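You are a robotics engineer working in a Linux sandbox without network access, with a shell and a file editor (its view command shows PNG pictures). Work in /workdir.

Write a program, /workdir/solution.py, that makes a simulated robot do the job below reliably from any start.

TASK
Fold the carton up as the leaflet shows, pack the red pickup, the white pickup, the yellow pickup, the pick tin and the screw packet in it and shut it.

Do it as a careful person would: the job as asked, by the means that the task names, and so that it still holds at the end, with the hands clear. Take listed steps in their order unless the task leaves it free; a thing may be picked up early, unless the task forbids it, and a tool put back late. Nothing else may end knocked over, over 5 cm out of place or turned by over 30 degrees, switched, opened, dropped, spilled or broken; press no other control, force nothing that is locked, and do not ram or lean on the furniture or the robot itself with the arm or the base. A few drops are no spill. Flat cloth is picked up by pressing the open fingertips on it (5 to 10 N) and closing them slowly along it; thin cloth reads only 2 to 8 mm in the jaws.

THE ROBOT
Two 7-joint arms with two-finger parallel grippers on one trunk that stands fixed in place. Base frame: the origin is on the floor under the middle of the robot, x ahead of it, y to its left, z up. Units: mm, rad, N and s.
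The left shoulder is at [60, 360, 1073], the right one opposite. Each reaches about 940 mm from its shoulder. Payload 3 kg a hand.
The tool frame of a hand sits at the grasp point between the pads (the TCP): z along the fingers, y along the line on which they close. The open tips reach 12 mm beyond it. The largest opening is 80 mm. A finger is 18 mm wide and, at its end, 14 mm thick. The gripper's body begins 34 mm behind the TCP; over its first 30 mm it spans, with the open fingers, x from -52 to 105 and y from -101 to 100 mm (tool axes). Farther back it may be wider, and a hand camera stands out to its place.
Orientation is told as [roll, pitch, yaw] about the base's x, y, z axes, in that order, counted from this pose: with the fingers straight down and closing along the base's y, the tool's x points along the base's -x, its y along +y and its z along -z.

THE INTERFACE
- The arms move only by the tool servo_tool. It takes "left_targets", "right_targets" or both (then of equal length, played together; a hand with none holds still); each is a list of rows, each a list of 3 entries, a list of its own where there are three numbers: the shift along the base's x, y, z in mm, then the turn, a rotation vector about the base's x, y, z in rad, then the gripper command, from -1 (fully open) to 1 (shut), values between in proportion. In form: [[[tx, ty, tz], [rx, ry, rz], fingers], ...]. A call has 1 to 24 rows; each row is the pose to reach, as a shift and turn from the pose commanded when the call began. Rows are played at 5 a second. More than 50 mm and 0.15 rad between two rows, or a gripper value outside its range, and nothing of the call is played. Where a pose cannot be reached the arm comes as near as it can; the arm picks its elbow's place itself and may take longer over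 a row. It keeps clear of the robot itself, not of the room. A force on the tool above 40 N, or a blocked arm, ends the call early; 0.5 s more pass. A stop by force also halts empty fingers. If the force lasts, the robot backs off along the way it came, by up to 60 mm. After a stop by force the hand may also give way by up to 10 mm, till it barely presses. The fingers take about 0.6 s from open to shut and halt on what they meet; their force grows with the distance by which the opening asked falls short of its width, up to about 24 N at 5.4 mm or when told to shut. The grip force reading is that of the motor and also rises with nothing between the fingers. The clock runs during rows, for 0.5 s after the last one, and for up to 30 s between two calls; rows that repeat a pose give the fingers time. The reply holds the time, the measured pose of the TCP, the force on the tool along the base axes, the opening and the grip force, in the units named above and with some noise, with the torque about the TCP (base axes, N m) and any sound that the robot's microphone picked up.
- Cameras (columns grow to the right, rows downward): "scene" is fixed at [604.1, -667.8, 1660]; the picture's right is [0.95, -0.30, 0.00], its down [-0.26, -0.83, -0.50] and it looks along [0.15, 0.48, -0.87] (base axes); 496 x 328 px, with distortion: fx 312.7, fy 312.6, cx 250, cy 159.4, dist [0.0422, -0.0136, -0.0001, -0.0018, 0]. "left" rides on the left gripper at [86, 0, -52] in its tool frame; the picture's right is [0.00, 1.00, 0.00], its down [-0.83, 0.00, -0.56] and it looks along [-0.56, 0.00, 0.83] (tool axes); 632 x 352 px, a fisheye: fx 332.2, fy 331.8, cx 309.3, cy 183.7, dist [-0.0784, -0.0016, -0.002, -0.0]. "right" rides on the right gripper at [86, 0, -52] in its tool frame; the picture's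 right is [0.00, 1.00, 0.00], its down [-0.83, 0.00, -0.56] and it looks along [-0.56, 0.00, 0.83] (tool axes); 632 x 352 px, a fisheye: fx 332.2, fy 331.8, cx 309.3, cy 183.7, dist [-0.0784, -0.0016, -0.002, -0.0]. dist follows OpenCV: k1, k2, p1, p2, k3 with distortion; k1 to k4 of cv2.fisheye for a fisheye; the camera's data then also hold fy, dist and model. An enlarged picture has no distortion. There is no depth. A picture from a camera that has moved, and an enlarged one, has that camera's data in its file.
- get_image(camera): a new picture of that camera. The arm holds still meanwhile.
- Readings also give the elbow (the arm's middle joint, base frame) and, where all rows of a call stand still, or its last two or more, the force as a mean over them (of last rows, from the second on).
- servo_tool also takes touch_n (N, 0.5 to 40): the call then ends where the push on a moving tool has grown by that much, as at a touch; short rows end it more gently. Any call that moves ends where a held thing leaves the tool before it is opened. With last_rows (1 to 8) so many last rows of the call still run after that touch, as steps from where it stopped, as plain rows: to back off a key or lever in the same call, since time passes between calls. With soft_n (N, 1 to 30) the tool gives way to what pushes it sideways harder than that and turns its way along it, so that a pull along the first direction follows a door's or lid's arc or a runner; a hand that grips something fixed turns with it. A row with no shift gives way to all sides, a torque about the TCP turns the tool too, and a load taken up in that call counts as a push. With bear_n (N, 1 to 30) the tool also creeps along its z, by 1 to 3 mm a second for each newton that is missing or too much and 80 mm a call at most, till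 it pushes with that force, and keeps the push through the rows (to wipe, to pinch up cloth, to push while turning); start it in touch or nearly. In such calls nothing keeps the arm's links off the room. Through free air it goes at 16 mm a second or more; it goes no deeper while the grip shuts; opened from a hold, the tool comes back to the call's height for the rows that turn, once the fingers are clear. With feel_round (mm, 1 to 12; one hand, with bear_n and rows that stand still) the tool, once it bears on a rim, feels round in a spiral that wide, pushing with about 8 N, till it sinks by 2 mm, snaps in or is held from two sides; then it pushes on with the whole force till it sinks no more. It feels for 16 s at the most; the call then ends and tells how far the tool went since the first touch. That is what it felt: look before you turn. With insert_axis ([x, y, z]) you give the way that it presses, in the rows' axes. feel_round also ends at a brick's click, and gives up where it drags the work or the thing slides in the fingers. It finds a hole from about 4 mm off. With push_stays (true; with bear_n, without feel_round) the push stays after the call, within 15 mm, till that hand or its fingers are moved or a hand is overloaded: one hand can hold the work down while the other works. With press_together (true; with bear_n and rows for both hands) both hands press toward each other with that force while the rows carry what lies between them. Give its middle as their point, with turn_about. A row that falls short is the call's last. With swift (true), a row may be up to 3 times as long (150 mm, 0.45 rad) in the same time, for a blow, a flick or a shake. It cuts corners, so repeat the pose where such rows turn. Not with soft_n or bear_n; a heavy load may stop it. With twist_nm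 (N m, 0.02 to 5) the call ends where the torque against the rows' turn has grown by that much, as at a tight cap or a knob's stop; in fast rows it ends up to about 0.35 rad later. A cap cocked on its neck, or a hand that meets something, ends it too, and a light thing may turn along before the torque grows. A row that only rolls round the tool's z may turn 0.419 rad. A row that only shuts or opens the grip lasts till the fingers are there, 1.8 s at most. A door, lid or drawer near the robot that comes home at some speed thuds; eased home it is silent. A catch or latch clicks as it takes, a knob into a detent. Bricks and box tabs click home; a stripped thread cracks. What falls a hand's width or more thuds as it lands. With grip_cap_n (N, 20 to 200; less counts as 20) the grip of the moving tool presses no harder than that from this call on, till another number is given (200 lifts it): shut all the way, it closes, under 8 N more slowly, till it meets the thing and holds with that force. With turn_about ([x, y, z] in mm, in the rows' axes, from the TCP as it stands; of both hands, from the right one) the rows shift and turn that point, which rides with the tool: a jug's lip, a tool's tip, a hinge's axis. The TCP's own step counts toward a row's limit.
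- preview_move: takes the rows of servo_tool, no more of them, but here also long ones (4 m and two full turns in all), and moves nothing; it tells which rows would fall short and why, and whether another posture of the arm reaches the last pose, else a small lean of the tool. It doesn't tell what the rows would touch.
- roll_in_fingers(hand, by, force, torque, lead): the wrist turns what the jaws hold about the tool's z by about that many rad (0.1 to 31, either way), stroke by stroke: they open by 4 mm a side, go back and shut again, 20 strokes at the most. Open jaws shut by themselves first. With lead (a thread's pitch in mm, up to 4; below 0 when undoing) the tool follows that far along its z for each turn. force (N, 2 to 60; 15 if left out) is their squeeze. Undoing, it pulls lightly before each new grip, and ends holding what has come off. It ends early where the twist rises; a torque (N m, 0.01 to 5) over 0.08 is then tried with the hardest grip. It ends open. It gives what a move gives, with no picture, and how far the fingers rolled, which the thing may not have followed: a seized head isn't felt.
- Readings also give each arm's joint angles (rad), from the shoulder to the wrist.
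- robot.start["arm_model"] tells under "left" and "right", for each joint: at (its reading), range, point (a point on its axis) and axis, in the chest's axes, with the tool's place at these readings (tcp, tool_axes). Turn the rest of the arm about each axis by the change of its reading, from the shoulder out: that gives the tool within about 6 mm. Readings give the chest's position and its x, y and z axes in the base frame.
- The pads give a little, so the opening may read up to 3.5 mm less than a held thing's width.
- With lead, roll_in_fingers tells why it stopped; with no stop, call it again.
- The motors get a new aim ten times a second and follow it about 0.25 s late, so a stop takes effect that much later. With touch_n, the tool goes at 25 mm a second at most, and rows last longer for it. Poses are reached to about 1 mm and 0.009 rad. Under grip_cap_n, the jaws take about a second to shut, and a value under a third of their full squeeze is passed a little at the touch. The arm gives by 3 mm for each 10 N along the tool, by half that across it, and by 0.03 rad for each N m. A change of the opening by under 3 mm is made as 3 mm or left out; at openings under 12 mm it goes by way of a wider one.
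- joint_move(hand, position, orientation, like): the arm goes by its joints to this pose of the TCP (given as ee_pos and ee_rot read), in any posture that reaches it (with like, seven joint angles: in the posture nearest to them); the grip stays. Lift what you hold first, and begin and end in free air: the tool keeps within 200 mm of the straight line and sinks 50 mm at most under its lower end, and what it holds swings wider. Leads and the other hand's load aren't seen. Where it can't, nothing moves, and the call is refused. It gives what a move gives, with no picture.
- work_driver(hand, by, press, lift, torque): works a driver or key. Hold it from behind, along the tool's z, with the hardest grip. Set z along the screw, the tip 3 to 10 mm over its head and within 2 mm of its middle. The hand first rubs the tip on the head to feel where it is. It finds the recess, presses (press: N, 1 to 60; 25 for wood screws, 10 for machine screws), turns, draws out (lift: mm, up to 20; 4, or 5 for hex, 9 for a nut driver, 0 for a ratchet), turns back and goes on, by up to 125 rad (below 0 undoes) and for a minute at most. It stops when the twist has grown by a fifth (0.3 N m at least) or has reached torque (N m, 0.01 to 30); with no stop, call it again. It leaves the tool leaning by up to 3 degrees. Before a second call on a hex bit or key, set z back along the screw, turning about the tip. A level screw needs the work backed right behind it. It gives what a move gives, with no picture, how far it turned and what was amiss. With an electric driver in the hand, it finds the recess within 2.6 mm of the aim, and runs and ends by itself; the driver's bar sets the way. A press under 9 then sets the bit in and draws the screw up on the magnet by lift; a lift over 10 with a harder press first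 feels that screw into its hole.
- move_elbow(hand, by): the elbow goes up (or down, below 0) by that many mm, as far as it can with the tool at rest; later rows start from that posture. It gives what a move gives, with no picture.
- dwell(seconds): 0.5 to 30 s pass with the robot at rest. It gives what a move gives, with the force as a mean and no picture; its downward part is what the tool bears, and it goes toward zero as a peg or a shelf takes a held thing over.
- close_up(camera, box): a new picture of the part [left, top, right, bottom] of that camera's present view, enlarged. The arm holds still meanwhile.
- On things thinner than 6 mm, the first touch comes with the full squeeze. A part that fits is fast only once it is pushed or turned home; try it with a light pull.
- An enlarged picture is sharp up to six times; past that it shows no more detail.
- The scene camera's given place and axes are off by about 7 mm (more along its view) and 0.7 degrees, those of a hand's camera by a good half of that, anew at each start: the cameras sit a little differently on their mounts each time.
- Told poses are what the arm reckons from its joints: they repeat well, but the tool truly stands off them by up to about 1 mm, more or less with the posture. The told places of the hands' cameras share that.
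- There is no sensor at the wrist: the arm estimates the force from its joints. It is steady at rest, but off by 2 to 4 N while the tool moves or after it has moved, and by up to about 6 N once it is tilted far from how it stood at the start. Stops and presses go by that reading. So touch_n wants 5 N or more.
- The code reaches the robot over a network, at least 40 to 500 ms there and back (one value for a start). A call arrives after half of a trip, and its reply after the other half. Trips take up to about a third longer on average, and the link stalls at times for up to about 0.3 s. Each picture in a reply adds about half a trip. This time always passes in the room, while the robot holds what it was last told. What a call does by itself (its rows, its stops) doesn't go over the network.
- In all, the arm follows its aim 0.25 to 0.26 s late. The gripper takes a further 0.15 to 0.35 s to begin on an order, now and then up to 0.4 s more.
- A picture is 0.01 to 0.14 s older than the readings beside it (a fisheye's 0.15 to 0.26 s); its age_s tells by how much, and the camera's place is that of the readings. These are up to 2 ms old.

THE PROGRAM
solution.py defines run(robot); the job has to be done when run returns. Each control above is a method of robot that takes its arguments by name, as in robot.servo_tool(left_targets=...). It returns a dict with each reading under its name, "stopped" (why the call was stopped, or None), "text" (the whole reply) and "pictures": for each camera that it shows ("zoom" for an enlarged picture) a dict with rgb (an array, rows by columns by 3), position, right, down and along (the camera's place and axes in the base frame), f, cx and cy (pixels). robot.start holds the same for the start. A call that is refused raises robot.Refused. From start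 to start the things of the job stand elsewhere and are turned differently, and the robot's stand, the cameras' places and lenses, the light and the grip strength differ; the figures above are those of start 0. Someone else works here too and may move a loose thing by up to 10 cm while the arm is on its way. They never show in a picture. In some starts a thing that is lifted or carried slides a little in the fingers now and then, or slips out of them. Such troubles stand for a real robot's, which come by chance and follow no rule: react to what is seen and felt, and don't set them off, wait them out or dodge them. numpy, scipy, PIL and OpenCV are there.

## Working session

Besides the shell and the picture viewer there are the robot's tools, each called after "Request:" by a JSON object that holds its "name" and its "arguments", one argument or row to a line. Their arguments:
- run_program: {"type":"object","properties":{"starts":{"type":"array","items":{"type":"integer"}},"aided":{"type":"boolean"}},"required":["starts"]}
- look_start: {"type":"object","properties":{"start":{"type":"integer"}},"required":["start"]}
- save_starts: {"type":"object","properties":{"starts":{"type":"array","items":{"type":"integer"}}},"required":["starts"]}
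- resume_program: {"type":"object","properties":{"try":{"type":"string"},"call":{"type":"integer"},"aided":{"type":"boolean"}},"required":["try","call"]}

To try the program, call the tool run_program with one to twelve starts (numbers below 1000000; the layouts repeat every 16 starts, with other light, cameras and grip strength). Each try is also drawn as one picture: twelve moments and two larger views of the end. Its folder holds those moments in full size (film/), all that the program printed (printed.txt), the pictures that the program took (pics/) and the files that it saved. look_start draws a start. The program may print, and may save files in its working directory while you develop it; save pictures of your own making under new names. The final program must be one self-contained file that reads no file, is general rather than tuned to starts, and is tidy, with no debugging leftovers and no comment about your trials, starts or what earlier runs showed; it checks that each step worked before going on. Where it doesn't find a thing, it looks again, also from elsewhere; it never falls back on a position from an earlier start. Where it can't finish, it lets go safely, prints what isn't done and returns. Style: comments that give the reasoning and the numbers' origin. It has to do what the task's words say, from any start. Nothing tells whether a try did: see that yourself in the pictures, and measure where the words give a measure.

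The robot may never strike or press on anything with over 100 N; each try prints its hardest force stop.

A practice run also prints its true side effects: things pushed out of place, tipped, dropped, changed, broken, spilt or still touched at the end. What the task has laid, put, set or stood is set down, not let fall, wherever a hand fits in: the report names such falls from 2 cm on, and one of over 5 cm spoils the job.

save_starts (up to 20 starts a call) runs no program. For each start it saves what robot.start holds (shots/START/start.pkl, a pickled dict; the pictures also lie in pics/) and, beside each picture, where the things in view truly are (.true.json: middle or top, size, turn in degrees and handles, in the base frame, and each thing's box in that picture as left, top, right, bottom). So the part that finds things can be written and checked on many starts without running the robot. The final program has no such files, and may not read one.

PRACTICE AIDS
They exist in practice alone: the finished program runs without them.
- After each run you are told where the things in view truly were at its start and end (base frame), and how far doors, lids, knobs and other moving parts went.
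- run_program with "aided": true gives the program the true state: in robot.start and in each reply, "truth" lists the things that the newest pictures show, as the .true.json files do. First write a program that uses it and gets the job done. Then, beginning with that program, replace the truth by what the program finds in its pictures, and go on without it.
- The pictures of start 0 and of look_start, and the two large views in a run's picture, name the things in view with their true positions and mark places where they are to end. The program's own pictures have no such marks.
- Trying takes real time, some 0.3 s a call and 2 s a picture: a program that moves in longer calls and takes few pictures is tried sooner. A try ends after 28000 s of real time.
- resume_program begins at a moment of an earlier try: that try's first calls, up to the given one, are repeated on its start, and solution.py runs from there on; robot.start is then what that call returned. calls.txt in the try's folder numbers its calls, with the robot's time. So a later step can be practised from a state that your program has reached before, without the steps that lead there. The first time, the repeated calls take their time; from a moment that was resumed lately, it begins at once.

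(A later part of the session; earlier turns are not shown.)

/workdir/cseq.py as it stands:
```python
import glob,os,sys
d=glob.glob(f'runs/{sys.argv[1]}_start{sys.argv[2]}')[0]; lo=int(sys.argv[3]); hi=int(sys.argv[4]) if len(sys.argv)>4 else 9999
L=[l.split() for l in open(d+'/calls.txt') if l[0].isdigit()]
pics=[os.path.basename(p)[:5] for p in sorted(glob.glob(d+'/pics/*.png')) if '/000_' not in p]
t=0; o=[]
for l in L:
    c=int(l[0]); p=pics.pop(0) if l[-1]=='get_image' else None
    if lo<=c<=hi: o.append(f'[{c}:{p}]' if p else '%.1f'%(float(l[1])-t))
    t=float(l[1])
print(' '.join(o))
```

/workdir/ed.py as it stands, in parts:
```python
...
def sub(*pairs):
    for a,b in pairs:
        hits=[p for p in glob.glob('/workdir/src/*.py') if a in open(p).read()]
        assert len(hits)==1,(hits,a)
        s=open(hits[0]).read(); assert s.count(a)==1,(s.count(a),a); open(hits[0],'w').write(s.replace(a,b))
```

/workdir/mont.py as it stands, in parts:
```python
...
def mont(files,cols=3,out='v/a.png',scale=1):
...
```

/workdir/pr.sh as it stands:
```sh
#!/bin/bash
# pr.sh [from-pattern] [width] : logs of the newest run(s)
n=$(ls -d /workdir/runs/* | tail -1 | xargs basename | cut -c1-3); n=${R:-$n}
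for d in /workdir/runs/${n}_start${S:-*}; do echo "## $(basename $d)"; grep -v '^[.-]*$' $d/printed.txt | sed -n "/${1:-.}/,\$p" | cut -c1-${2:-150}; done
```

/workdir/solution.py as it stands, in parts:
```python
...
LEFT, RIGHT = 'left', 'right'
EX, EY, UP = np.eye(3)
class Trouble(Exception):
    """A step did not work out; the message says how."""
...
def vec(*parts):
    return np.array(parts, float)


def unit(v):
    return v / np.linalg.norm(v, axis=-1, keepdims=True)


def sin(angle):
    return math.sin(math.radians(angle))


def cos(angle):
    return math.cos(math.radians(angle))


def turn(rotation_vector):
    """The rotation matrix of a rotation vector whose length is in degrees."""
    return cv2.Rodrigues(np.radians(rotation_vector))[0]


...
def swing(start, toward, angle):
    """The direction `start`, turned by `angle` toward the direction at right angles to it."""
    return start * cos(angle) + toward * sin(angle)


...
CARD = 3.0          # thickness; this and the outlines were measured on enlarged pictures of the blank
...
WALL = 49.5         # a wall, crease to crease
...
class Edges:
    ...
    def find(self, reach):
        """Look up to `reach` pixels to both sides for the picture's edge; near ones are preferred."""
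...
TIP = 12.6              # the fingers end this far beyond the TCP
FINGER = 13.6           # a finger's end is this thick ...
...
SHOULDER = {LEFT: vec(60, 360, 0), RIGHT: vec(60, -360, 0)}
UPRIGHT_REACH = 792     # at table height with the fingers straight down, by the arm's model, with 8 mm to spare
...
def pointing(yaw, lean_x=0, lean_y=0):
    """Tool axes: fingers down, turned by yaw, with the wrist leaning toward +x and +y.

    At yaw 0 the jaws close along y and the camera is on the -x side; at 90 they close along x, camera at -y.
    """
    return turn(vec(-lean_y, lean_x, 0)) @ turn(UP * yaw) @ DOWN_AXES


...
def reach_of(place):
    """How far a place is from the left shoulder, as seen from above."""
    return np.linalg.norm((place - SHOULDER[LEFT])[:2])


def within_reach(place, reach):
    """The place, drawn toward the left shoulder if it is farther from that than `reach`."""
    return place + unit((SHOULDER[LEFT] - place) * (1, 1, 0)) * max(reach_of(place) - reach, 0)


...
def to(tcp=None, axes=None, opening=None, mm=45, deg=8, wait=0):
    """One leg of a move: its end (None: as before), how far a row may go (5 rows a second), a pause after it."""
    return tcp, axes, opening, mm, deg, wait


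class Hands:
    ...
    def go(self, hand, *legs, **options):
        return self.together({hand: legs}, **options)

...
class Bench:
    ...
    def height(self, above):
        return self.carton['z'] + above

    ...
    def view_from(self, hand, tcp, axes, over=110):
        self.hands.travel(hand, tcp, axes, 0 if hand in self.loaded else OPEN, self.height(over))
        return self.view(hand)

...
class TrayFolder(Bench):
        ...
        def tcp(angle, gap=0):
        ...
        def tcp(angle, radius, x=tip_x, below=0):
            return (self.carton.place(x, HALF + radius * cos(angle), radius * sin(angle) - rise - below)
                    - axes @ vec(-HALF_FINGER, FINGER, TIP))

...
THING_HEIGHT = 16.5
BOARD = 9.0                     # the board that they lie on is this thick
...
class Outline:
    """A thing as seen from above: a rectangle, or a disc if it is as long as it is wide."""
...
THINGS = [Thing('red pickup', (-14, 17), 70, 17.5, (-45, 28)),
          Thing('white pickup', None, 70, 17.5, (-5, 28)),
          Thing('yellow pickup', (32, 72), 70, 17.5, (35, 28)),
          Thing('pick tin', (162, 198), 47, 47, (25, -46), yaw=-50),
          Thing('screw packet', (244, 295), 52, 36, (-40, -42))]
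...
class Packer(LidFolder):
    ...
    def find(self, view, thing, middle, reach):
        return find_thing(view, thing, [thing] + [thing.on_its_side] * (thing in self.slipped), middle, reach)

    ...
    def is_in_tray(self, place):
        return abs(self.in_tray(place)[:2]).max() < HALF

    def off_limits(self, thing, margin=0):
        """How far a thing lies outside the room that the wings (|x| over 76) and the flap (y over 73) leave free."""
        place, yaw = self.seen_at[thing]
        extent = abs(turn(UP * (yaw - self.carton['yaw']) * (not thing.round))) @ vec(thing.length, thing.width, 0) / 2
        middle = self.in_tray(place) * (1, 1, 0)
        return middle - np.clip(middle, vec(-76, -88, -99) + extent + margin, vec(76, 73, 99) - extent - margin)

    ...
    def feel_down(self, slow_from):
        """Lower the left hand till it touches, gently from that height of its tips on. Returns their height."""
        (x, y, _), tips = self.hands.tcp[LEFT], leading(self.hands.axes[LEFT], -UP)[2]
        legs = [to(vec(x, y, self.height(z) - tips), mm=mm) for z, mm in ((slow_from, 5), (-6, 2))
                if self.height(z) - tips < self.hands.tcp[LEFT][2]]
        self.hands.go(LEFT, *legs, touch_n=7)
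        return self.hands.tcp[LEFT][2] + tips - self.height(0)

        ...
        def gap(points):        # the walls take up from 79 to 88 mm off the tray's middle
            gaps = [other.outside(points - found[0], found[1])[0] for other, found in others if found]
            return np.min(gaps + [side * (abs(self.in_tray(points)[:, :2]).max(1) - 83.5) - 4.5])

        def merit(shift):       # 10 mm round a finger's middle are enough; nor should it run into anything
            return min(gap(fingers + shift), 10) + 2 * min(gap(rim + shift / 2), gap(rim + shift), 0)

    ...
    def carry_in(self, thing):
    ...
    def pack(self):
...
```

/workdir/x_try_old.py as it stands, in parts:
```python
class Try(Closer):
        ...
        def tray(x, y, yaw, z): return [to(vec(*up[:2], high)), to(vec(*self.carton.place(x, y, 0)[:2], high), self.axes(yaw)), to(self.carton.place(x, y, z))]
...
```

```bash
cd /workdir && cat src/e_setup.py | sed -n 1,260p; cat src/j_job.py
```

```text
# ---------------------------------------------------------------- the job

POSE_SPREAD = {'x': 15, 'y': 15, 'yaw': 4}
OVERHANG_AT = 60        # the blank is folded with its middle this far in from the table's front edge


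class Bench:
    """What is known of the table and the carton, and the looks and small moves that all steps share."""

    def __init__(self, robot):
        self.robot = robot
        self.hands = Hands(robot)
        self.mount = {hand: dict.fromkeys(MOUNT, 0.0) for hand in (LEFT, RIGHT)}
        self.mat = {}
        self.pressing = {}          # the hands that hold card down, and at which point
        self.loaded = set()         # the hands that carry a thing
        self.carton = None
        self.front = None           # the table's front edge, as a frame with +x across the table
        self.room = None            # in that frame, the y up to which the table is clear beyond the carton

    # -- small moves, given in the carton frame

    def axes(self, yaw, lean_x=0, lean_y=0):
        return self.carton.axes @ pointing(yaw, lean_x, lean_y)

    def height(self, above):
        return self.carton['z'] + above

    def park(self, hand):
        """Out of the other hand's way, and of its camera's."""
        side = 1 if hand == LEFT else -1
        place = vec(520, 200 if hand == LEFT else -560, 1020)
        self.hands.travel(hand, place, pointing(-90 * side), OPEN, over=self.hands.tcp[hand][2] + 60)

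    def press(self, hand, point, axes, opening, force, over=110):
        """Hold the card down with the fingertips."""
        if hand in self.pressing:
            return
        tcp = self.carton.place(*point) - leading(axes, -UP, opening)
        self.hands.travel(hand, tcp + UP * 20, axes, opening, self.height(over))
        # A pressing arm creeps away from its shoulder by a quarter of its give, so aim that much nearer.
        inward = unit((SHOULDER[hand] - tcp) * (1, 1, 0))
        self.hands.go(hand, to(tcp + UP * 5, mm=15), to(tcp + (inward / 4 - UP) * force * GIVE, mm=2))
        if self.hands.lag(hand)[2] < force * GIVE / 3:
            raise Trouble('the holding hand found nothing to press on')
        self.pressing[hand] = point

    def lift_off(self, hand, by=80):
        self.pressing.pop(hand, None)
        self.hands.go(hand, *self.hands.relieve(hand), to(self.hands.measured(hand)[0] + UP * by, mm=30))

    def let_go(self):
        """After trouble: take the pushes out, open what is pinched and draw both hands back along their fingers."""
        for hand in (RIGHT, LEFT):
            try:
                if hand in self.pressing:
                    self.lift_off(hand)
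                    continue
                tcp, axes = self.hands.measured(hand)
                if self.carton and tcp[2] < self.height(200):
                    pinches = self.hands.opening[hand] < self.hands.width(hand) - 1.5
                    self.hands.go(hand, to(tcp, opening=self.hands.width(hand) + 14 * pinches, mm=5, wait=0.6),
                                  to(tcp - axes[:, 2] * 60, mm=12), to(tcp - axes[:, 2] * 60 + UP * 30))
            except Blocked:
                continue

    def achieve(self, what, is_done, act, tries=3):
        """Act till the check passes. After a blocked move the hands are taken off and the step starts afresh."""
        reason = 'it did not stay'
        for attempt in range(tries + 1):
            try:
                if is_done():
                    return
                if attempt < tries:
                    act(attempt)
            except Trouble as trouble:
                print(f'Trouble with {what}: {trouble}.')
                reason = trouble
                self.let_go()
        raise Trouble(f'{what} ({reason})')

    # -- looks

    def view(self, hand):
        # A picture is up to 0.26 s older than the readings, so the arm has to have stood still before.
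        self.hands.go(hand, to(wait=0.2))
        picture = self.robot.get_image(camera=hand)['pictures'][hand]
        if hand not in self.mat:
            self.mat[hand] = mat_tint(picture['rgb'])
        return View(picture, self.mount[hand], self.mat[hand])

    def view_from(self, hand, tcp, axes, over=110):
        self.hands.travel(hand, tcp, axes, 0 if hand in self.loaded else OPEN, self.height(over))
        return self.view(hand)

    def observe(self, hand, point, angles, scans=(), loose=(), over=110):
        """Look at the carton from a pose in its own frame, and bring its place and creases up to date.

        `scans` maps the creases whose angle is in doubt to their possible range; those in `loose` are only refined.
        """
        views = []
        for shift in (vec(0, 0, 0), vec(-30, 0, 60), vec(30, 0, 110)):      # from elsewhere, if it isn't found
            views.append(self.view_from(hand, self.carton.place(*(shift + point)), self.axes(*angles), over))
            carton, share = self.interpret(views, self.carton, dict(scans), loose)
            if share < 0.6:     # someone may have moved it
                moved, _ = search_carton(views[-1], self.carton, np.arange(-45, 46, 3), 140)
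                carton, share = max((carton, share), self.interpret(views, moved, dict(scans), loose),
                                    key=lambda result: result[1])
            if share >= 0.4:
                self.carton = carton
                return views[-1]
        raise Trouble('the carton is not where it was, nor near there')

    @staticmethod
    def interpret(views, expected, scans, loose):
        """The carton's place and the creases' angles mislead each other, so each is tried first in turn."""
        results = []
        for carton in (fit_carton(views, expected, POSE_SPREAD, reaches=(16, 8, 4), ignore=scans)[0], Carton(expected)):
            for crease, (low, high) in scans.items():
                carton[crease] = scan_crease(views, carton, crease, np.arange(low, high + 1, 2.0))
            spreads = {**POSE_SPREAD, **dict.fromkeys([*scans, *loose], 5)}
            results.append(fit_carton(views, carton, spreads, reaches=(8, 4, 3)))
        return max(results, key=lambda result: result[1])

    # -- finding the blank

    def find_blank(self):
        """Look over the table ahead for the flat blank, at any turn and on any usual table height."""
        for x, y in ((720, -240), (700, 0), (680, -460)):
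            self.hands.travel(RIGHT, vec(x, y, 1030), pointing(0, 20), OPEN, over=1030)
            view = self.view(RIGHT)
            found = [search_carton(view, Carton.flat(x, y, z, 0), np.arange(-180, 180, 4), 260)
                     for z in (700, 740, 780)]
            blank, share = fit_carton([view], max(found, key=lambda result: result[1])[0],
                                      {'x': 50, 'y': 50, 'z': 30, 'yaw': 10}, reaches=(20, 14, 8, 4, 3))
            if share > 0.55:
                self.carton = blank
                return view
        raise Trouble('the blank was not found')

    def survey(self):
        """Find the blank, and use its known outline to learn how the right camera really sits."""
        self.park(LEFT)
        views = [self.find_blank()]
        middle = self.carton.place(0, -75, 0)
        for shift, angles in (((-30, -30, 160), (90, -10, -15)), ((-90, 0, 220), (180, -10, 0)),
                              ((-40, 60, 200), (90, 0, 0))):
            views.append(self.view_from(RIGHT, middle + shift, pointing(*angles)))
        spreads = {'x': 50, 'y': 50, 'yaw': 10}
        self.carton, _ = fit_carton(views, self.carton, {**spreads, 'z': 30}, [self.mount[RIGHT]], (20, 12, 6, 3))
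        # Pictures can't tell a lower table from a camera set further back; a touch does.
        tcp = self.carton.place(0, 0, CARD + TIP)
        self.hands.travel(RIGHT, tcp + UP * 25, pointing(90), 0, self.height(110))
        if not self.hands.go(RIGHT, to(tcp + UP * 12, mm=5), to(tcp - UP * 20, mm=1.2), touch_n=6):
            raise Trouble('the table was not felt')
        self.hands.go(RIGHT, to(self.hands.tcp[RIGHT] - UP * 3, mm=1.5, wait=0.4))
        self.carton['z'] = self.hands.measured(RIGHT)[0][2] - TIP - CARD + 0.3 * self.hands.lag(RIGHT)[2]
        self.report('touch', RIGHT, ())
        self.lift_off(RIGHT)
        self.carton, _ = fit_carton(views, self.carton, spreads, [self.mount[RIGHT]], (12, 6, 3, 3))
        if min(fit_carton([view], self.carton, POSE_SPREAD, reaches=(3,))[1] for view in views) < 0.45:
            raise Trouble('the pictures of the blank do not agree')
        x, yaw = table_front(views, self.carton['z'])
        self.front = Carton.flat(x, 0, self.carton['z'], yaw)
        self.room = self.clear_up_to(views)

    def on_table(self):
        """The carton's distance in from the table's front edge, its place along it and its turn against it."""
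        x, y, _ = self.front.axes.T @ (self.carton.place(0, 0, 0) - self.front.place(0, 0, 0))
        return x, y, wrap(self.carton['yaw'] - self.front['yaw'])

    def laid_at(self, x, y, yaw=0):
        """The carton as it would lie at such a place on the table."""
        x, y, _ = self.front.place(x, y, 0)
        return self.carton.changed({'x': x, 'y': y, 'yaw': self.front['yaw'] + yaw})

    def clear_up_to(self, views):
        """How far toward the left the strip of table that the carton needs shows bare mat (or the carton)."""
        step, start = 3.0, self.on_table()[1]
        grid = table_grid((32, 200), (start, start + 420), 0, step) @ self.front.axes.T + self.front.place(0, 0, 0)
        clear = np.zeros(grid.shape[:2], bool)
        for view in views:
            clear |= np.logical_and(*view.shows_mat(grid))
        covered = np.isfinite(self.carton.first_hit(views[-1].camera()[0], grid.reshape(-1, 3))).reshape(clear.shape)
        clear |= cv2.dilate(covered.astype(np.uint8), np.ones((5, 5))) > 0
        taken = cv2.morphologyEx((~clear).astype(np.uint8), cv2.MORPH_OPEN, np.ones((4, 4))).any(1)
        return start + step * (taken.argmax() if taken.any() else len(taken))

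    # -- bringing the blank to the table's edge

    def draw_blank(self, goal):
        """Slide the blank with the fingertips on its middle; they have more friction on it than the mat has."""
        self.press(RIGHT, (0, -70, CARD), self.axes(90), OPEN, 12)
        self.hands.go(RIGHT, to(self.hands.tcp[RIGHT] + goal.place(0, 0, 0) - self.carton.place(0, 0, 0), mm=4))
        self.lift_off(RIGHT)
        self.carton = goal

    def shove(self, contacts, goal):
        """Push the blank to the goal with the two open fingers on these two points of its edge (None: on top)."""
        if contacts is None:
            return self.draw_blank(goal)
        a, b = vec(*contacts[0], 0), vec(*contacts[1], 0)
        way = np.cross(UP, unit(b - a))
        opening = np.linalg.norm(b - a) - FINGER
        yaw = wrap(math.degrees(math.atan2(way[1], way[0])) - 45, 180) + 45
        # Leaning the way of the push makes the fingertips' lowest edge lead, which the 3 mm card needs.
        axes = pointing(yaw, *(way[:2] * (18 if way[0] < -0.5 else 6)))

        def pose(carton, back=0):
            turned = carton.axes @ axes
            tip = turned @ vec(HALF_FINGER * np.sign(axes[:, 0] @ way), 0, TIP)
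            return carton.place(*((a + b) / 2 - way * back)) - tip, turned

        tcp, turned = pose(self.carton, back=9)
        self.hands.travel(RIGHT, tcp + UP * 25, turned, opening, self.height(90))
        self.hands.go(RIGHT, to(tcp + UP * 5, mm=15), to(tcp, mm=2), to(pose(self.carton)[0], mm=4),
                      to(*pose(goal), mm=8, deg=1.7), to(pose(goal, back=6)[0] + UP * 3, mm=6),
                      to(pose(goal, back=6)[0] + UP * 60))
        self.carton = goal

    def folding_range(self):
        """Where along the table the blank may lie to be folded."""
        # Its front end must clear what lies beyond it, and the far front ear (128, 130) be in the left hand's reach.
        y_most = min(self.room - 205, -160)
        ahead = self.front['x'] + OVERHANG_AT + 128 - SHOULDER[LEFT][0]
        return min(SHOULDER[LEFT][1] - 130 - math.sqrt(max(835 ** 2 - ahead ** 2, 0)), y_most - 16), y_most

    def next_shove(self):
        """Which edge to push and where to, or None if the blank lies right."""
        x, y, yaw = self.on_table()
        far_side = (135.5, -22), (133.5, -112)
        y_least, y_most = self.folding_range()
        if abs(yaw) > 7 and x > OVERHANG_AT + 15:
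            # Pushed about 150 mm off its middle, the blank turns about a point as far off on the other side.
            contacts, pivot = (((122.8, -190), (122.8, -268)), 70) if yaw > 0 else (((135.5, 30), (133.5, 116)), -225)
            if np.linalg.norm((self.carton.place(*contacts[0], 0) - SHOULDER[RIGHT])[:2]) > 800:
                return far_side[::-1], self.laid_at(x - 45 * cos(yaw), y - 45 * sin(yaw), yaw * 0.85)
            left = yaw - np.clip(yaw, -22, 22)
            return (sorted(contacts, key=lambda p: p[1]),
                    self.laid_at(x - pivot * (sin(yaw) - sin(left)), y + pivot * (cos(yaw) - cos(left)), left))
        if y > y_most:      # the fingers need 35 mm between its front end and what lies beyond
            return (((45, 192.8), (-45, 192.8)) if self.room - y > 192.8 + 35 else None,
                    self.laid_at(x, max(y_most - 12, (y_most + y_least) / 2)))
        if y < y_least:
            return ((-45, -339), (45, -339)), self.laid_at(x, min(y_least + 25, (y_most + y_least) / 2))
        if x < OVERHANG_AT - 5 or (abs(yaw) > 2.5 and x < OVERHANG_AT + 3):
            return ((-135.5, -22), (-133.5, -112)), self.laid_at(OVERHANG_AT + 8 + 3 * abs(yaw), y)
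        if x > OVERHANG_AT + 3:
            return far_side[::-1], self.laid_at(OVERHANG_AT, y)
        return None

    def lay_blank(self):
        """Lay the blank square to the table, its near edges over the front edge, where a finger gets under them."""
        def lies_right():
            self.observe(RIGHT, (10, -50, 230), (0, 15, 0))
            return self.next_shove() is None

        self.achieve('laying the blank at the edge', lies_right, lambda _: self.shove(*self.next_shove()), tries=10)



# ---------------------------------------------------------------- the whole job

def take_step(job, step):
    """Each step begins by looking at how things stand, so one that has failed can be taken again."""
    try:
        step()
    except Trouble as trouble:
        print(f'Taking a step again after trouble with {trouble}.')
        job.let_go()
        step()


def give_up(job):
    job.let_go()
    for hand in (LEFT, RIGHT):
        with contextlib.suppress(Blocked):
            job.park(hand)


def run(robot):
    job = Closer(robot)
    stages = {'laying out the blank': (job.survey, job.lay_blank, job.calibrate_left),
              'the sides and their ears': (job.fold_sides, job.fold_ears, job.stand_sides),
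              'the front wall': (job.fold_front,),
              'the back wall': (job.fold_back,),
              "the lid's wings and flap": (job.start_wings, job.fold_wings, job.fold_flap),
              'packing': (job.pack,),
              'shutting the lid': (job.shut,)}
    for done, steps in enumerate(stages.values()):
        try:
            for step in steps:
                take_step(job, step)
        except Exception as trouble:        # whatever it is, the hands must not be left pressing or holding
            give_up(job)
            print(f'Gave up: {trouble}. Not done: {"; ".join(list(stages)[done:])}.')
            return
    print('The carton is folded, packed and shut.')
```

```bash
cd /workdir && grep -n "def leave_tray_at" -B32 -A40 src/g_lid.py src/f_tray.py | cut -d- -f3- | cut -c1-140 | head -130; grep -n "CAMERA\|86" src/c_vision.py | head; python3 cseq.py 120 100 386 403
```

```text
    def holds_tray(self):
        return self.hands.opening[LEFT] == 0 and 3 < self.hands.width(LEFT) < 13      # three layers of card

    def tray_place(self, yaw=0, inset=98):
        """Wholly on the table, and as near to the things as there is room for at this turn."""
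        return self.laid_at(inset, min(self.room - 105 - HALF * abs(sin(yaw)), -130), yaw)

    def slide_tray(self, goal):
        self.hands.go(LEFT, to(goal.place(*self.PINCH), goal.axes @ self.PINCH_AXES, mm=15, deg=3))
        self.carton = goal

    def find_tray(self):
        """A wall's top can be taken for its foot, about a wall's height off; so fits from either side are compared."""
        scans = {'back': (0, 60)}
        view = self.observe(LEFT, *self.LOOKS[LEFT], scans)
        around = table_grid((-40, 160), (-280, 160), 0, 5) @ self.carton.axes.T + self.carton.place(0, 0, 0)
        fits = [self.interpret([view], self.carton.changed({'y': self.carton['y'] + shift}), scans, ())
                for shift in (0, -25, 25, -50, 50)]
        self.carton = max(fits, key=lambda fit: fit[1] + area_match(view, fit[0], around))[0]

    def take_tray(self):
        if self.holds_tray():
            return
        self.hands.set_elbow(RIGHT, 0.1)
        self.find_tray()
        tcp = self.carton.place(*self.PINCH)
        self.hands.travel(LEFT, tcp + UP * 35, self.carton.axes @ self.PINCH_AXES, 34, self.height(110))
        self.hands.go(LEFT, to(tcp, mm=12), to(opening=0, wait=0.8))
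        if not self.holds_tray():
            raise Trouble('the front wall is not in the fingers')
        self.slide_tray(self.tray_place())

src/g_lid.py:51:    def leave_tray_at(self, goal):
        self.take_tray()
        self.slide_tray(goal)
        self.hands.go(LEFT, to(opening=30, wait=0.6), to(self.hands.tcp[LEFT] + UP * 60, mm=15))

    def lid_part_stands(self, crease, least, yaw=0, x=0, lowest=-2):
        """Look down on the lid from above x, with the tray turned so that the mat shows behind the part."""
        self.take_tray()
        self.slide_tray(self.tray_place(yaw))
        self.observe(RIGHT, (x, -190, 270), (90, 0, 20), {'back': (-2, 60)} | {crease: (lowest, 104)}, over=220)
        return self.carton[crease] > least

    # -- step 7: the back wall

    def pinch_ear(self, s):
        """Squeeze a back ear against its side. One that stood short of square would jam the back wall."""
        axes = self.axes(90, 0, -18)
        crease = self.carton.place(s * HALF, BACK_EAR, 22)
        straight, inward = -self.carton.axes[:, 1], -s * self.carton.axes[:, 0]

        def pose(angle, gap=0):
            touch = 36 * swing(straight, inward, angle) + (CARD / 2 + gap) * swing(straight, inward, angle - 90)
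            inner = touch @ inward - np.interp(angle, (80, 100), (FINGER, 0))       # the inner finger's pad
            outer = -CARD / 2 - np.interp(angle, (100, 125), (12, 0))
            tip = crease + straight * (touch @ straight + 8) + inward * (inner + outer) / 2
            return tip - axes[:, 2] * TIP, axes, inner - outer

        now = min(self.carton['back ear', s] - 10, 68)
        tcp, _, opening = pose(now, 6)
        self.hands.travel(RIGHT, tcp - axes[:, 2] * 45, axes, opening, self.height(120))
        self.hands.go(RIGHT, to(tcp, mm=15), *[to(*pose(a), mm=6) for a in np.linspace(now, 125, 9)],
                      *[to(*pose(a), mm=4) for a in np.linspace(125, 162, 5)[1:]], to(wait=3),
                      *[to(*pose(a), mm=8) for a in np.linspace(162, 80, 7)[1:]], to(pose(80)[0] - axes[:, 2] * 60))
        self.carton['back ear', s] = 93

    def raise_back(self, _):
        """Tilt the tray, so that a finger gets under the flap's end; then swing the back wall up by it."""
        axes = self.axes(90, 0, -45)
        tip = axes @ vec(-HALF_FINGER, 0, TIP)
        edge, across = self.carton.place(0, HALF + CARD / 2, 0), self.carton.axes[:, 0]
        held, held_axes = self.hands.tcp[LEFT], self.hands.axes[LEFT]
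3.1 1.2 1.3 1.1 [390:442_r] 2.0 2.9 1.1 [394:447_l] 6.8 3.1 0.9 0.9 2.7 1.4 1.1 [402:455_r] 4.9
```

```bash
cd /workdir && cat ed.py && python3 - <<'EOF'
from ed import sub
sub(
("""DOWN_AXES = np.diag([-1.0, 1.0, -1.0])
""", """CAMERA = vec(86, 0, -52)        # in the tool frame, to within a few mm
DOWN_AXES = np.diag([-1.0, 1.0, -1.0])
"""),
("""def lean_to_reach(place):
    \"\"\"The lean toward the left shoulder that gets the fingers down to this place, by the arm's model.\"\"\"
    lean = np.interp(reach_of(place), (UPRIGHT_REACH, 836, 869, 884), (0, 15, 30, 42))
    return unit((SHOULDER[LEFT] - place)[:2]) * lean
""", """def lean_to_reach(place, least=0):
    \"\"\"The lean toward the left shoulder that gets the fingers down to this place, by the arm's model.\"\"\"
    lean = np.interp(reach_of(place), (UPRIGHT_REACH, 836, 869, 884), (0, 15, 30, 42))
    return unit((SHOULDER[LEFT] - place)[:2]) * max(lean, least)


def reaching_out(place, least_lean=0):
    \"\"\"The left hand's axes for this place, with the camera on the side away from the shoulder.\"\"\"
    x, y, _ = place - SHOULDER[LEFT]
    return pointing(math.degrees(math.atan2(y, x)) - 180, *lean_to_reach(place, least_lean))
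"""),
("""        x, y, _ = spot - SHOULDER[LEFT]
        axes = pointing(math.degrees(math.atan2(y, x)) - 180, *lean_to_reach(spot))
""", """        axes = reaching_out(spot)
"""),
("""        self.on_its_side = Outline(length + 4, THING_HEIGHT + 5)       # some of its other faces show as well
""", """        # After a fall it may lie on its side, where some of its other faces show as well, or lean on a wall.
        self.fallen = [Outline(length + 4, THING_HEIGHT + 5)] + [Outline(length * 0.72, width + 2)] * (not self.round)
"""),
("""        outlines = [thing] + [thing.on_its_side] * (thing in self.slipped)
""", """        outlines = [thing] + thing.fallen * (thing in self.slipped)
"""),
("""    def sight(self, thing):
        \"\"\"Look at a thing from right above. It may have been moved since it was last seen, or have slipped.\"\"\"
""", """    def look_closely(self, thing, place, yaw):
        if thing in self.slipped:       # its height and tilt aren't known, so the camera itself goes right over it
            axes = reaching_out(place, least_lean=25)
            return self.view_from(LEFT, within_reach(place, 860) + UP * 180 - axes @ CAMERA, axes, over=90)
        return self.view_from(LEFT, within_reach(place, UPRIGHT_REACH) + UP * 80, pointing(yaw), over=90)

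    def sight(self, thing):
        \"\"\"Find a thing from close by. It may have been moved since it was last seen, or have slipped.\"\"\"
"""),
("""            view = self.view_from(LEFT, within_reach(place, UPRIGHT_REACH) + UP * 80, pointing(yaw), over=90)
            found = self.find(view, thing, place, 90)
""", """            found = self.find(self.look_closely(thing, place, yaw), thing, place, 90)
"""),
("""    LEEWAY = 8              # between a thing and each open finger; the looks are good to 3 mm
""", ""),
("""    def way_clear(self, thing):
        \"\"\"The shortest shift that gives both fingers room beside a thing, which may have landed close to another.\"\"\"
        place, yaw = self.seen_at[thing]
        view, side = self.view(LEFT), -1 if self.is_in_tray(place) else 1
        others = [(other, self.find(view, other, place, 110)) for other in THINGS if other is not thing]
        lengthwise, across = swing(EX, EY, yaw), swing(EY, -EX, yaw)
        fingers = place + np.outer((-1, 1), across) * (thing.width / 2 + self.LEEWAY + FINGER / 2)
        rim = place + np.array([lengthwise * cos(angle) * thing.length / 2 + across * sin(angle) * thing.width / 2
                                for angle in range(0, 360, 30)])
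""", """    def opening_for(self, thing):
        \"\"\"The looks are good to 3 mm. Each finger gets 8 mm of leeway, or 5 among the things in the tray.\"\"\"
        return thing.width + 2 * (5 if self.is_in_tray(self.seen_at[thing][0]) else 8)

    def way_clear(self, thing, may_shift):
        \"\"\"The shortest shift, and the hand's yaw, that give both fingers room beside a thing that lies near others.\"\"\"
        place, yaw = self.seen_at[thing]
        view, side = self.view(LEFT), -1 if self.is_in_tray(place) else 1
        others = [(other, self.find(view, other, place, 110)) for other in THINGS if other is not thing]
        rim = place + np.array([vec(thing.length * cos(angle), thing.width * sin(angle), 0) / 2
                                for angle in range(0, 360, 30)]) @ turn(UP * yaw).T
"""),
("""        def merit(shift):       # 10 mm round a finger's middle are enough; nor should it run into anything
            return min(gap(fingers + shift), 10) + 2 * min(gap(rim + shift / 2), gap(rim + shift), 0)

        shifts = [swing(EX, EY, angle) * length for length in (15, 30, 45, 60) for angle in range(0, 360, 30)]
        return max([np.zeros(3)] + [shift for shift in shifts if reach_of(place + shift) < UPRIGHT_REACH], key=merit)
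""", """        def merit(way):         # 10 mm round a finger's middle are enough; nor should it run into anything
            shift, across = way[0], swing(EY, -EX, way[1])
            fingers = place + shift + np.outer((-1, 1), across) * (self.opening_for(thing) + FINGER) / 2
            return min(gap(fingers), 10) + 2 * min(gap(rim + shift / 2), gap(rim + shift), gap(rim), 0)

        shifts = [swing(EX, EY, angle) * length for length in (15, 30, 45, 60) for angle in range(0, 360, 30)]
        shifts = [np.zeros(3)] + [shift for shift in shifts if may_shift and reach_of(place + shift) < UPRIGHT_REACH]
        yaws = sorted(range(-170, 0, 20), key=lambda yaw: abs(yaw - thing.yaw)) if thing.round else [yaw]
        return max([(shift, yaw) for shift in shifts for yaw in yaws], key=merit)
"""),
("""    def lower_into_tray(self, thing, axes):
        \"\"\"Carry what the hand holds to its slot and down, till it rests on the base or on another thing.\"\"\"
""", """    def lower_into_tray(self, thing, axes, hang):
        \"\"\"Carry the thing, which hangs so far under the fingertips, to its slot and down till it rests on something.\"\"\"
"""),
("WALL + CARD + 24 + self.GRIP_AT + TIP", "WALL + CARD + 24 + hang + TIP"),
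("self.feel_down(CARD + self.GRIP_AT + 12) if", "self.feel_down(CARD + hang + 12) if"),
("if tips < CARD + THING_HEIGHT + self.GRIP_AT + 6:", "if tips < CARD + THING_HEIGHT + hang + 6:"),
("""    def carry_in(self, thing):
        # It is taken with the lean that its slot needs, so that it stays level all the way.
        place, yaw = self.seen_at[thing]
""", """    def carry_in(self, thing, yaw):
        # It is taken with the lean that its slot needs, so that it stays level all the way.
        place, _ = self.seen_at[thing]
"""),
("""axes, thing.width + 2 * self.LEEWAY,
                          self.height(90))
        self.feel_down(BOARD + 8)
""", """axes, self.opening_for(thing),
                          self.height(90))
        # If it leans on something, its upper end stops the palm early.
        hang = self.GRIP_AT + max(self.feel_down(BOARD + 8) - BOARD, 0)
"""),
("@ turn(UP * thing.yaw) @ upright)", "@ turn(UP * thing.yaw) @ upright, hang)"),
("""        place, _ = self.seen_at[thing]
        self.to_redo[thing] = max(self.to_redo.get(thing, 0) - 1, 0)
        if self.is_in_tray(place) and self.off_limits(thing).any():
""", """        place, yaw = self.seen_at[thing]
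        self.to_redo[thing] = max(self.to_redo.get(thing, 0) - 1, 0)
        if self.is_in_tray(place) and self.off_limits(thing).any() and not self.to_redo[thing]:
"""),
("""        shift = self.way_clear(thing) if attempt % 2 else np.zeros(3)
""", """        shift, yaw = self.way_clear(thing, may_shift=attempt % 2) if attempt else (np.zeros(3), yaw)
"""),
("            self.carry_in(thing)\n", "            self.carry_in(thing, yaw)\n"),
)
EOF
cat > src/x_try.py <<'EOF'


class Try(Closer):
    def peek(self, *a): pass

    def pack2(self):
        self.dropped = set(); self.rng = np.random.default_rng(int(self.hands.reading['clock'] * 10)); self.pack()

    def lower_into_tray(self, thing, axes, hang):
        first = thing.name not in self.dropped; self.dropped.add(thing.name)
        if not first or self.rng.random() > 0.6: return super().lower_into_tray(thing, axes, hang)
        H = self.hands; up = H.tcp[LEFT] + UP * 26; high = WALL + CARD + 24 + self.GRIP_AT + TIP
        a, b = self.carton.place(0, 150, high), self.carton.place(*thing.slot, high)
        H.go(LEFT, to(up, mm=8), to(vec(*a[:2], up[2]), axes, mm=25), to(a, mm=25))
        t = self.rng.uniform(0.55, 1.05)
        H.go(LEFT, to(a + (b - a) * t, mm=25), to(opening=thing.width + 10, wait=0.8)); print('  DROP', thing.name, round(t, 2))
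        raise Trouble('test drop')
EOF
./mk Try "survey lay_blank calibrate_left fold_sides fold_ears stand_sides fold_front fold_back start_wings fold_wings fold_flap pack2 shut end"; grep -n "^WALL\|^HALF\|^CARD" solution.py; R=120 ./pr.sh "== pack2" | grep "##\|== pack2"
```

```text
import glob
def sub(*pairs):
    for a,b in pairs:
        hits=[p for p in glob.glob('/workdir/src/*.py') if a in open(p).read()]
        assert len(hits)==1,(hits,a)
        s=open(hits[0]).read(); assert s.count(a)==1,(s.count(a),a); open(hits[0],'w').write(s.replace(a,b))
62:CARD = 3.0          # thickness; this and the outlines were measured on enlarged pictures of the blank
63:HALF = 86.5         # middle of the base to each of its creases
64:WALL = 49.5         # a wall, crease to crease
186:CARD_REDNESS = 0.14     # (R-G)/(R+G) of card less that of the green mat, in light and shade alike
438:HALF_FINGER = 9.0       # ... and twice this wide
## 120_start100
== pack2 call 341 t818
## 120_start104
== pack2 call 328 t804
## 120_start108
== pack2 call 325 t826
## 120_start113
== pack2 call 363 t825
## 120_start95
== pack2 call 331 t881
## 120_start98
== pack2 call 336 t791Traceback (most recent call last):
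  File "<stdin>", line 2, in <module>
  File "/workdir/ed.py", line 5, in sub
    assert len(hits)==1,(hits,a)
           ^^^^^^^^^^^^
AssertionError: (['/workdir/src/h_pack.py', '/workdir/src/x_try.py'], 'WALL + CARD + 24 + self.GRIP_AT + TIP')
```

```bash
cd /workdir && sed -i 's/WALL + CARD + 24 + self.GRIP_AT + TIP/WALL + CARD + 24 + hang + TIP/' src/h_pack.py src/x_try.py && python3 - <<'EOF'
from ed import sub
sub(
("self.feel_down(CARD + self.GRIP_AT + 12) if", "self.feel_down(CARD + hang + 12) if"),
("if tips < CARD + THING_HEIGHT + self.GRIP_AT + 6:", "if tips < CARD + THING_HEIGHT + hang + 6:"),
("""    def carry_in(self, thing):
        # It is taken with the lean that its slot needs, so that it stays level all the way.
        place, yaw = self.seen_at[thing]
""", """    def carry_in(self, thing, yaw):
        # It is taken with the lean that its slot needs, so that it stays level all the way.
        place, _ = self.seen_at[thing]
"""),
("""axes, thing.width + 2 * self.LEEWAY,
                          self.height(90))
        self.feel_down(BOARD + 8)
""", """axes, self.opening_for(thing),
                          self.height(90))
        # If it leans on something, its upper end stops the palm early.
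        hang = self.GRIP_AT + max(self.feel_down(BOARD + 8) - BOARD, 0)
"""),
("@ turn(UP * thing.yaw) @ upright)", "@ turn(UP * thing.yaw) @ upright, hang)"),
("""        place, _ = self.seen_at[thing]
        self.to_redo[thing] = max(self.to_redo.get(thing, 0) - 1, 0)
        if self.is_in_tray(place) and self.off_limits(thing).any():
""", """        place, yaw = self.seen_at[thing]
        self.to_redo[thing] = max(self.to_redo.get(thing, 0) - 1, 0)
        if self.is_in_tray(place) and self.off_limits(thing).any() and not self.to_redo[thing]:
"""),
("""        shift = self.way_clear(thing) if attempt % 2 else np.zeros(3)
""", """        shift, yaw = self.way_clear(thing, may_shift=attempt % 2) if attempt else (np.zeros(3), yaw)
"""),
("            self.carry_in(thing)\n", "            self.carry_in(thing, yaw)\n"),
)
EOF
./mk Try "survey lay_blank calibrate_left fold_sides fold_ears stand_sides fold_front fold_back start_wings fold_wings fold_flap pack2 shut end"; python3 -m pyflakes solution.py | head
```

```text
python3.13: No module named pyflakes
```

Request:
{"name": "resume_program", "arguments": {
  "try": "120_start100",
  "call": 341,
  "aided": true
}}

```text
start 100: the program ran to its end; ended at 1496 s after 371 calls; force stops 0; side effects: px screws was dropped, not set down; px white was dropped, not set down; white pickup was let fall 7 cm into its place; screw packet was let fall 7 cm into its place; picture: runs/121_start100/film.png
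truly, at the start (base frame, mm): carton middle [731.0, -166.0, 741.0], turned -164.0 degrees; red pickup middle [822.0, 235.0, 758.0], turned -70.0 degrees; carton inside top [732.0, -167.0, 743.0], turned -164.0 degrees; white pickup middle [768.0, 212.0, 758.0], turned -79.0 degrees; yellow pickup middle [714.0, 188.0, 758.0], turned -72.0 degrees; pick tin middle [630.0, 213.0, 757.0], turned -64.0 degrees; screw packet middle [652.0, 136.0, 757.0], turned -80.0 degrees; carton right side middle [625.0, -197.0, 741.0], turned to 0.0 degrees (shut 90.0, open 0.0); carton right back ear middle [656.0, -303.0, 741.0], turned to 0.0 degrees (shut 90.0, open 0.0); carton right front ear middle [593.0, -89.0, 741.0], turned to -0.0 degrees (shut 90.0, open 0.0); carton front wall middle [700.0, -59.0, 741.0], turned to -0.0 degrees (shut 90.0, open 0.0); carton back wall middle [763.0, -272.0, 741.0], turned to -0.0 degrees (shut 90.0, open 0.0); packing board middle [723.0, 197.0, 744.0], turned -74.0 degrees; carton wall top middle [692.0, -32.0, 741.0], turned to -0.0 degrees (shut 90.0, open 0.0); carton inner wall middle [684.0, -6.0, 741.0], turned to 0.0 degrees (shut 90.0, open 0.0); grey t-shirt middle [715.0, 456.0, 781.0], its own corners (two of the hem, then the upper outer ends) [[579.0, 500.0, 742.0], [715.0, 474.0, 741.0], [629.0, 379.0, 743.0], [645.0, 535.0, 741.0]], the middle of its top edge [854.0, 447.0, 749.0], 13% lying open
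truly, at the end (base frame, mm): carton middle [630.0, -127.0, 741.0], turned 180.0 degrees; red pickup middle [585.0, -101.0, 768.0], turned -91.0 degrees; carton inside top [630.0, -129.0, 743.0], turned 180.0 degrees; white pickup middle [629.0, -134.0, 753.0], turned -91.0 degrees; yellow pickup middle [666.0, -101.0, 752.0], turned -90.0 degrees; pick tin middle [658.0, -179.0, 751.0], turned -65.0 degrees; screw packet middle [602.0, -93.0, 751.0], turned -92.0 degrees; packing board middle [723.0, 197.0, 744.0], turned -74.0 degrees; carton wall top middle [630.0, -44.0, 791.0], turned to 88.1 degrees (shut 90.0, open 0.0); carton front wall middle [630.0, -40.0, 766.0], turned to 89.4 degrees (shut 90.0, open 0.0); carton inner wall middle [630.0, -48.0, 767.0], turned to 91.0 degrees (shut 90.0, open 0.0); grey t-shirt middle [715.0, 456.0, 781.0], its own corners (two of the hem, then the upper outer ends) [[579.0, 500.0, 742.0], [715.0, 474.0, 741.0], [629.0, 379.0, 743.0], [645.0, 535.0, 741.0]], the middle of its top edge [854.0, 447.0, 749.0], 13% lying open; carton right side middle [544.0, -127.0, 766.0], turned to 89.6 degrees (shut 90.0, open 0.0); carton right lid wing middle [551.0, -131.0, 770.0], turned to 97.5 degrees (shut 90.0, open 0.0); carton lid middle [630.0, -134.0, 789.0], turned to 93.6 degrees (shut 90.0, open 0.0); carton right back ear middle [571.0, -211.0, 766.0], turned to 89.4 degrees (shut 90.0, open 0.0)
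truly, parts that move: carton right side turns from 90 (shut) to 0 (open) degrees: 0 at the start, 0 to 140.3 on the way, 89.6 at the end; carton right back ear turns from 90 (shut) to 0 (open) degrees: 0 at the start, -7.3 to 164.1 on the way, 89.4 at the end; carton right front ear turns from 90 (shut) to 0 (open) degrees: -0 at the start, -7.1 to 123.1 on the way, 89.6 at the end; carton front wall turns from 90 (shut) to 0 (open) degrees: -0 at the start, -1.4 to 93.8 on the way, 89.4 at the end; carton back wall turns from 90 (shut) to 0 (open) degrees: -0 at the start, -0.5 to 90.7 on the way, 87.5 at the end; carton wall top turns from 90 (shut) to 0 (open) degrees: -0 at the start, -0.5 to 98.5 on the way, 88.1 at the end; carton inner wall turns from 90 (shut) to 0 (open) degrees: 0 at the start, 0 to 110 on the way, 91 at the end; carton right lid wing turns from 90 (shut) to 0 (open) degrees: 0 at the start, 0 to 170.7 on the way, 97.5 at the end
3 BA33/34
  thing576 red pickup 822 235 -72 r772 q0.90 in 192 366 err 0.3 0.5 -2 z758 tilt0
   felt 7.9 e[0 0 0] F[1 -1 1] w33 d -1 0 0
  see583 r q0.79 627 -132 -0.3 err -1.6 -2.0 -0.3 BA33/34
  DROP red pickup 0.68
Trouble with packing the red pickup: test drop.
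  see590 r q0.72 627 -132 -0.2 err -1.8 -2.3 -0.2 BA33/34
  thing595 red pickup 602 -73 -90 r694 q0.76 in -27 57 err 1.4 0.8 0 z787 tilt31
  thing595 red pickup 602 -73 -90 r694 q0.76 in -27 57 err 1.4 0.8 0 z787 tilt31
   felt 18.5 e[-0 -0 0] F[-2 -2 1] w28 d -1 0 0
  see605 r q0.50 626 -139 -0.5 err -2.7 -9.0 -0.5 BA35/34
   felt 17.6 e[0 0 0] F[0 -1 2] w20 d -1 0 0
  see613 r q0.78 627 -132 -0.2 err -1.7 -1.8 -0.2 BA33/34
  thing618 red pickup 583 -104 -90 r699 q0.72 in -46 26 err -0.8 -0.6 2 z768 tilt0
  see621 r q0.78 627 -132 -0.3 err -1.6 -1.7 -0.3 BA33/34
The screw packet went into the tray and is nowhere else, but cannot be made out in there.
  see660 r q0.75 628 -131 -0.3 err -1.3 -1.2 -0.3 BA33/34
  thing663 yellow pickup 665 -101 -90 r760 q0.82 in 35 29 err -0.3 2.1 1 z752 tilt0
  see666 r q0.74 628 -132 -0.4 err -1.3 -2.5 -0.4 BA33/34
  thing669 pick tin 658 -179 -90 r805 q0.80 in 28 -49 err 0.5 1.7 0 z751 tilt0
  see672 r q0.61 628 -133 -0.5 err -0.8 -2.6 -0.5 BA33/34
  thing675 white pickup 631 -135 -90 r756 q0.71 in 1 -5 err 2.8 0.6 1 z753 tilt94
  see678 r q0.75 627 -132 -0.3 err -1.6 -2.0 -0.3 BA33/34
  thing681 red pickup 583 -104 -90 r699 q0.72 in -46 26 err -0.8 -0.6 2 z768 tilt0
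  see684 r q0.75 628 -132 -0.3 err -1.4 -1.8 -0.3 BA33/34
== shut call 684 t1415
   steady e[-0 -0 5] F[-4 -2 13] w80 BA34 LI-1 FL56 Wn98 Wf97 d 1 0 -0
   raised e[0 -1 -0] F[0 0 -0] w76 BA91 LI18 FL56 Wn98 Wf97 d 2 0 -0
   47 e[-0 -2 -0] F[1 -0 -2] w76 BA91 LI40 FL56 Wn98 Wf97 d 2 0 -0
   22 e[0 -1 -0] F[-1 -1 2] w76 BA91 LI65 FL56 Wn98 Wf97 d 2 3 -0
   bent e[0 1 -0] F[-1 0 -1] w80 BA91 LI62 FL115 Wn98 Wf97 d 2 3 -0
   in e[0 -2 1] F[-1 -0 2] w76 BA89 LI80 FL118 Wn98 Wf97 d 2 3 -0
   left off e[-0 -1 0] F[-1 0 0] w76 BA87 LI83 FL92 Wn98 Wf97 d 2 3 -0
   home e[0 -0 -0] F[0 2 1] w76 BA88 LI94 FL92 Wn98 Wf97 d 2 3 -0
   off e[-0 -0 -0] F[1 2 -2] w76 BA88 LI94 FL86 Wn98 Wf97 d 2 3 -0
== end call 712 t1496
------------------------------------------------------------------------------------------------------------------------------------------------------------------------------------------------------------------------------------------------------------------------------------------------------------
```

```bash
cd /workdir; R=121 ./pr.sh "== pack2" 120 | grep -v "^  see" | uniq | head -60
```

```text
## 121_start100
== pack2 call 341 t818
  thing355 screw packet 653 136 -81 r634 q0.86 in 22 267 err 0.8 0.5 -1 z757 tilt0
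   felt 7.7 e[-0 1 0] F[0 -1 2] w52 d 0 0 0
  DROP screw packet 0.57
Trouble with packing the screw packet: test drop.
The screw packet went into the tray and is nowhere else, but cannot be made out in there.
  thing407 yellow pickup 714 189 -72 r676 q0.92 in 84 319 err 0.3 1.0 0 z758 tilt0
   felt 7.9 e[-0 1 0] F[0 -1 2] w34 d 0 0 0
   felt 6.5 e[-1 -0 0] F[0 -2 1] w18 d 0 0 0
  thing426 yellow pickup 665 -101 -90 r760 q0.83 in 35 29 err 0.7 3.1 0 z752 tilt0
  thing432 pick tin 630 213 -90 r589 q0.93 in -0 343 err 0.3 -0.0 0 z757 tilt0
   felt 8.2 e[0 0 0] F[1 -2 1] w63 d 0 0 0
Trouble with packing the pick tin: it is not in the fingers.
  thing447 pick tin 707 178 -90 r672 q0.94 in 76 309 err -0.2 1.5 0 z757 tilt0
   felt 8.4 e[0 1 0] F[-1 -1 1] w62 d 0 0 0
   felt 6.5 e[-0 1 0] F[1 -2 2] w46 d 0 0 0
  thing468 pick tin 655 -173 -90 r799 q0.91 in 25 -43 err -0.5 3.7 0 z751 tilt0
  thing474 white pickup 768 210 -78 r724 q0.93 in 138 341 err 0.3 -2.0 1 z758 tilt0
   felt 7.9 e[0 0 0] F[-1 -1 2] w34 d 0 0 0
  DROP white pickup 0.99
Trouble with packing the white pickup: test drop.
  thing493 white pickup 614 -89 -90 r713 q0.79 in -15 41 err -31.7 10.1 0 z753 tilt94
   felt 17.9 e[0 0 0] F[-1 -1 2] w0 d 0 0 0
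   dragged [-23. -39.  -0.] e[1 0 3] F[3 2 10] w0 d -6 -14 1
  thing523 white pickup 647 -98 -90 r745 q0.73 in 18 32 err 1.3 0.1 1 z753 tilt94
   felt 19.0 e[0 0 0] F[1 -2 2] w27 d -1 0 0
Trouble with packing the white pickup: it is not in the fingers.
  thing539 white pickup 647 -99 -90 r746 q0.73 in 18 31 err 1.3 -1.4 1 z753 tilt94
   felt 22.1 e[0 -0 0] F[-2 -3 1] w0 d -1 0 0
   dragged [-23. -39.  -0.] e[1 1 3] F[2 0 8] w0 d -1 0 0
  thing553 white pickup 629 -135 -90 r755 q0.69 in -0 -5 err 1.3 0.6 1 z753 tilt94
   felt 18.6 e[0 1 0] F[-0 -2 2] w28 d -1 0 0
Trouble with packing the white pickup: it is not in the fingers.
  thing569 white pickup 631 -135 -90 r756 q0.73 in 1 -5 err 2.8 0.6 1 z753 tilt94
  thing576 red pickup 822 235 -72 r772 q0.90 in 192 366 err 0.3 0.5 -2 z758 tilt0
   felt 7.9 e[0 0 0] F[1 -1 1] w33 d -1 0 0
  DROP red pickup 0.68
Trouble with packing the red pickup: test drop.
  thing595 red pickup 602 -73 -90 r694 q0.76 in -27 57 err 1.4 0.8 0 z787 tilt31
   felt 18.5 e[-0 -0 0] F[-2 -2 1] w28 d -1 0 0
   felt 17.6 e[0 0 0] F[0 -1 2] w20 d -1 0 0
  thing618 red pickup 583 -104 -90 r699 q0.72 in -46 26 err -0.8 -0.6 2 z768 tilt0
The screw packet went into the tray and is nowhere else, but cannot be made out in there.
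  thing663 yellow pickup 665 -101 -90 r760 q0.82 in 35 29 err -0.3 2.1 1 z752 tilt0
  thing669 pick tin 658 -179 -90 r805 q0.80 in 28 -49 err 0.5 1.7 0 z751 tilt0
  thing675 white pickup 631 -135 -90 r756 q0.71 in 1 -5 err 2.8 0.6 1 z753 tilt94
  thing681 red pickup 583 -104 -90 r699 q0.72 in -46 26 err -0.8 -0.6 2 z768 tilt0
== shut call 684 t1415
   steady e[-0 -0 5] F[-4 -2 13] w80 BA34 LI-1 FL56 Wn98 Wf97 d 1 0 -0
   raised e[0 -1 -0] F[0 0 -0] w76 BA91 LI18 FL56 Wn98 Wf97 d 2 0 -0
   47 e[-0 -2 -0] F[1 -0 -2] w76 BA91 LI40 FL56 Wn98 Wf97 d 2 0 -0
   22 e[0 -1 -0] F[-1 -1 2] w76 BA91 LI65 FL56 Wn98 Wf97 d 2 3 -0
   bent e[0 1 -0] F[-1 0 -1] w80 BA91 LI62 FL115 Wn98 Wf97 d 2 3 -0
   in e[0 -2 1] F[-1 -0 2] w76 BA89 LI80 FL118 Wn98 Wf97 d 2 3 -0
   left off e[-0 -1 0] F[-1 0 0] w76 BA87 LI83 FL92 Wn98 Wf97 d 2 3 -0
   home e[0 -0 -0] F[0 2 1] w76 BA88 LI94 FL92 Wn98 Wf97 d 2 3 -0
   off e[-0 -0 -0] F[1 2 -2] w76 BA88 LI94 FL86 Wn98 Wf97 d 2 3 -0
== end call 712 t1496
```

```bash
cd /workdir && python3 cseq.py 121 100 15 62 | tr ' ' '\n' | grep '\[' | tr '\n' ' '; ls runs/121_start100/pics/*.png | head -24 | xargs -n1 basename | tr '\n' ' '; python3 -c "
from mont import mont
import glob
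fs=sorted(glob.glob('runs/121_start100/pics/*.png'))
mont(fs[6:12],cols=2,scale=1.1)"
```

```text
393_right.png 398_right.png 401_left.png 404_right.png 407_left.png 414_right.png 422_right.png 427_left.png 430_left.png 433_left.png 436_left.png 439_left.png 442_left.png 446_left.png 449_left.png 452_left.png 455_left.png 458_right.png 461_left.png 468_right.png 477_right.png 481_left.png 484_right.png 487_left.png Traceback (most recent call last):
  File "/workdir/cseq.py", line 7, in <module>
    c=int(l[0]); p=pics.pop(0) if l[-1]=='get_image' else None
                   ~~~~~~~~^^^
IndexError: pop from empty list
```

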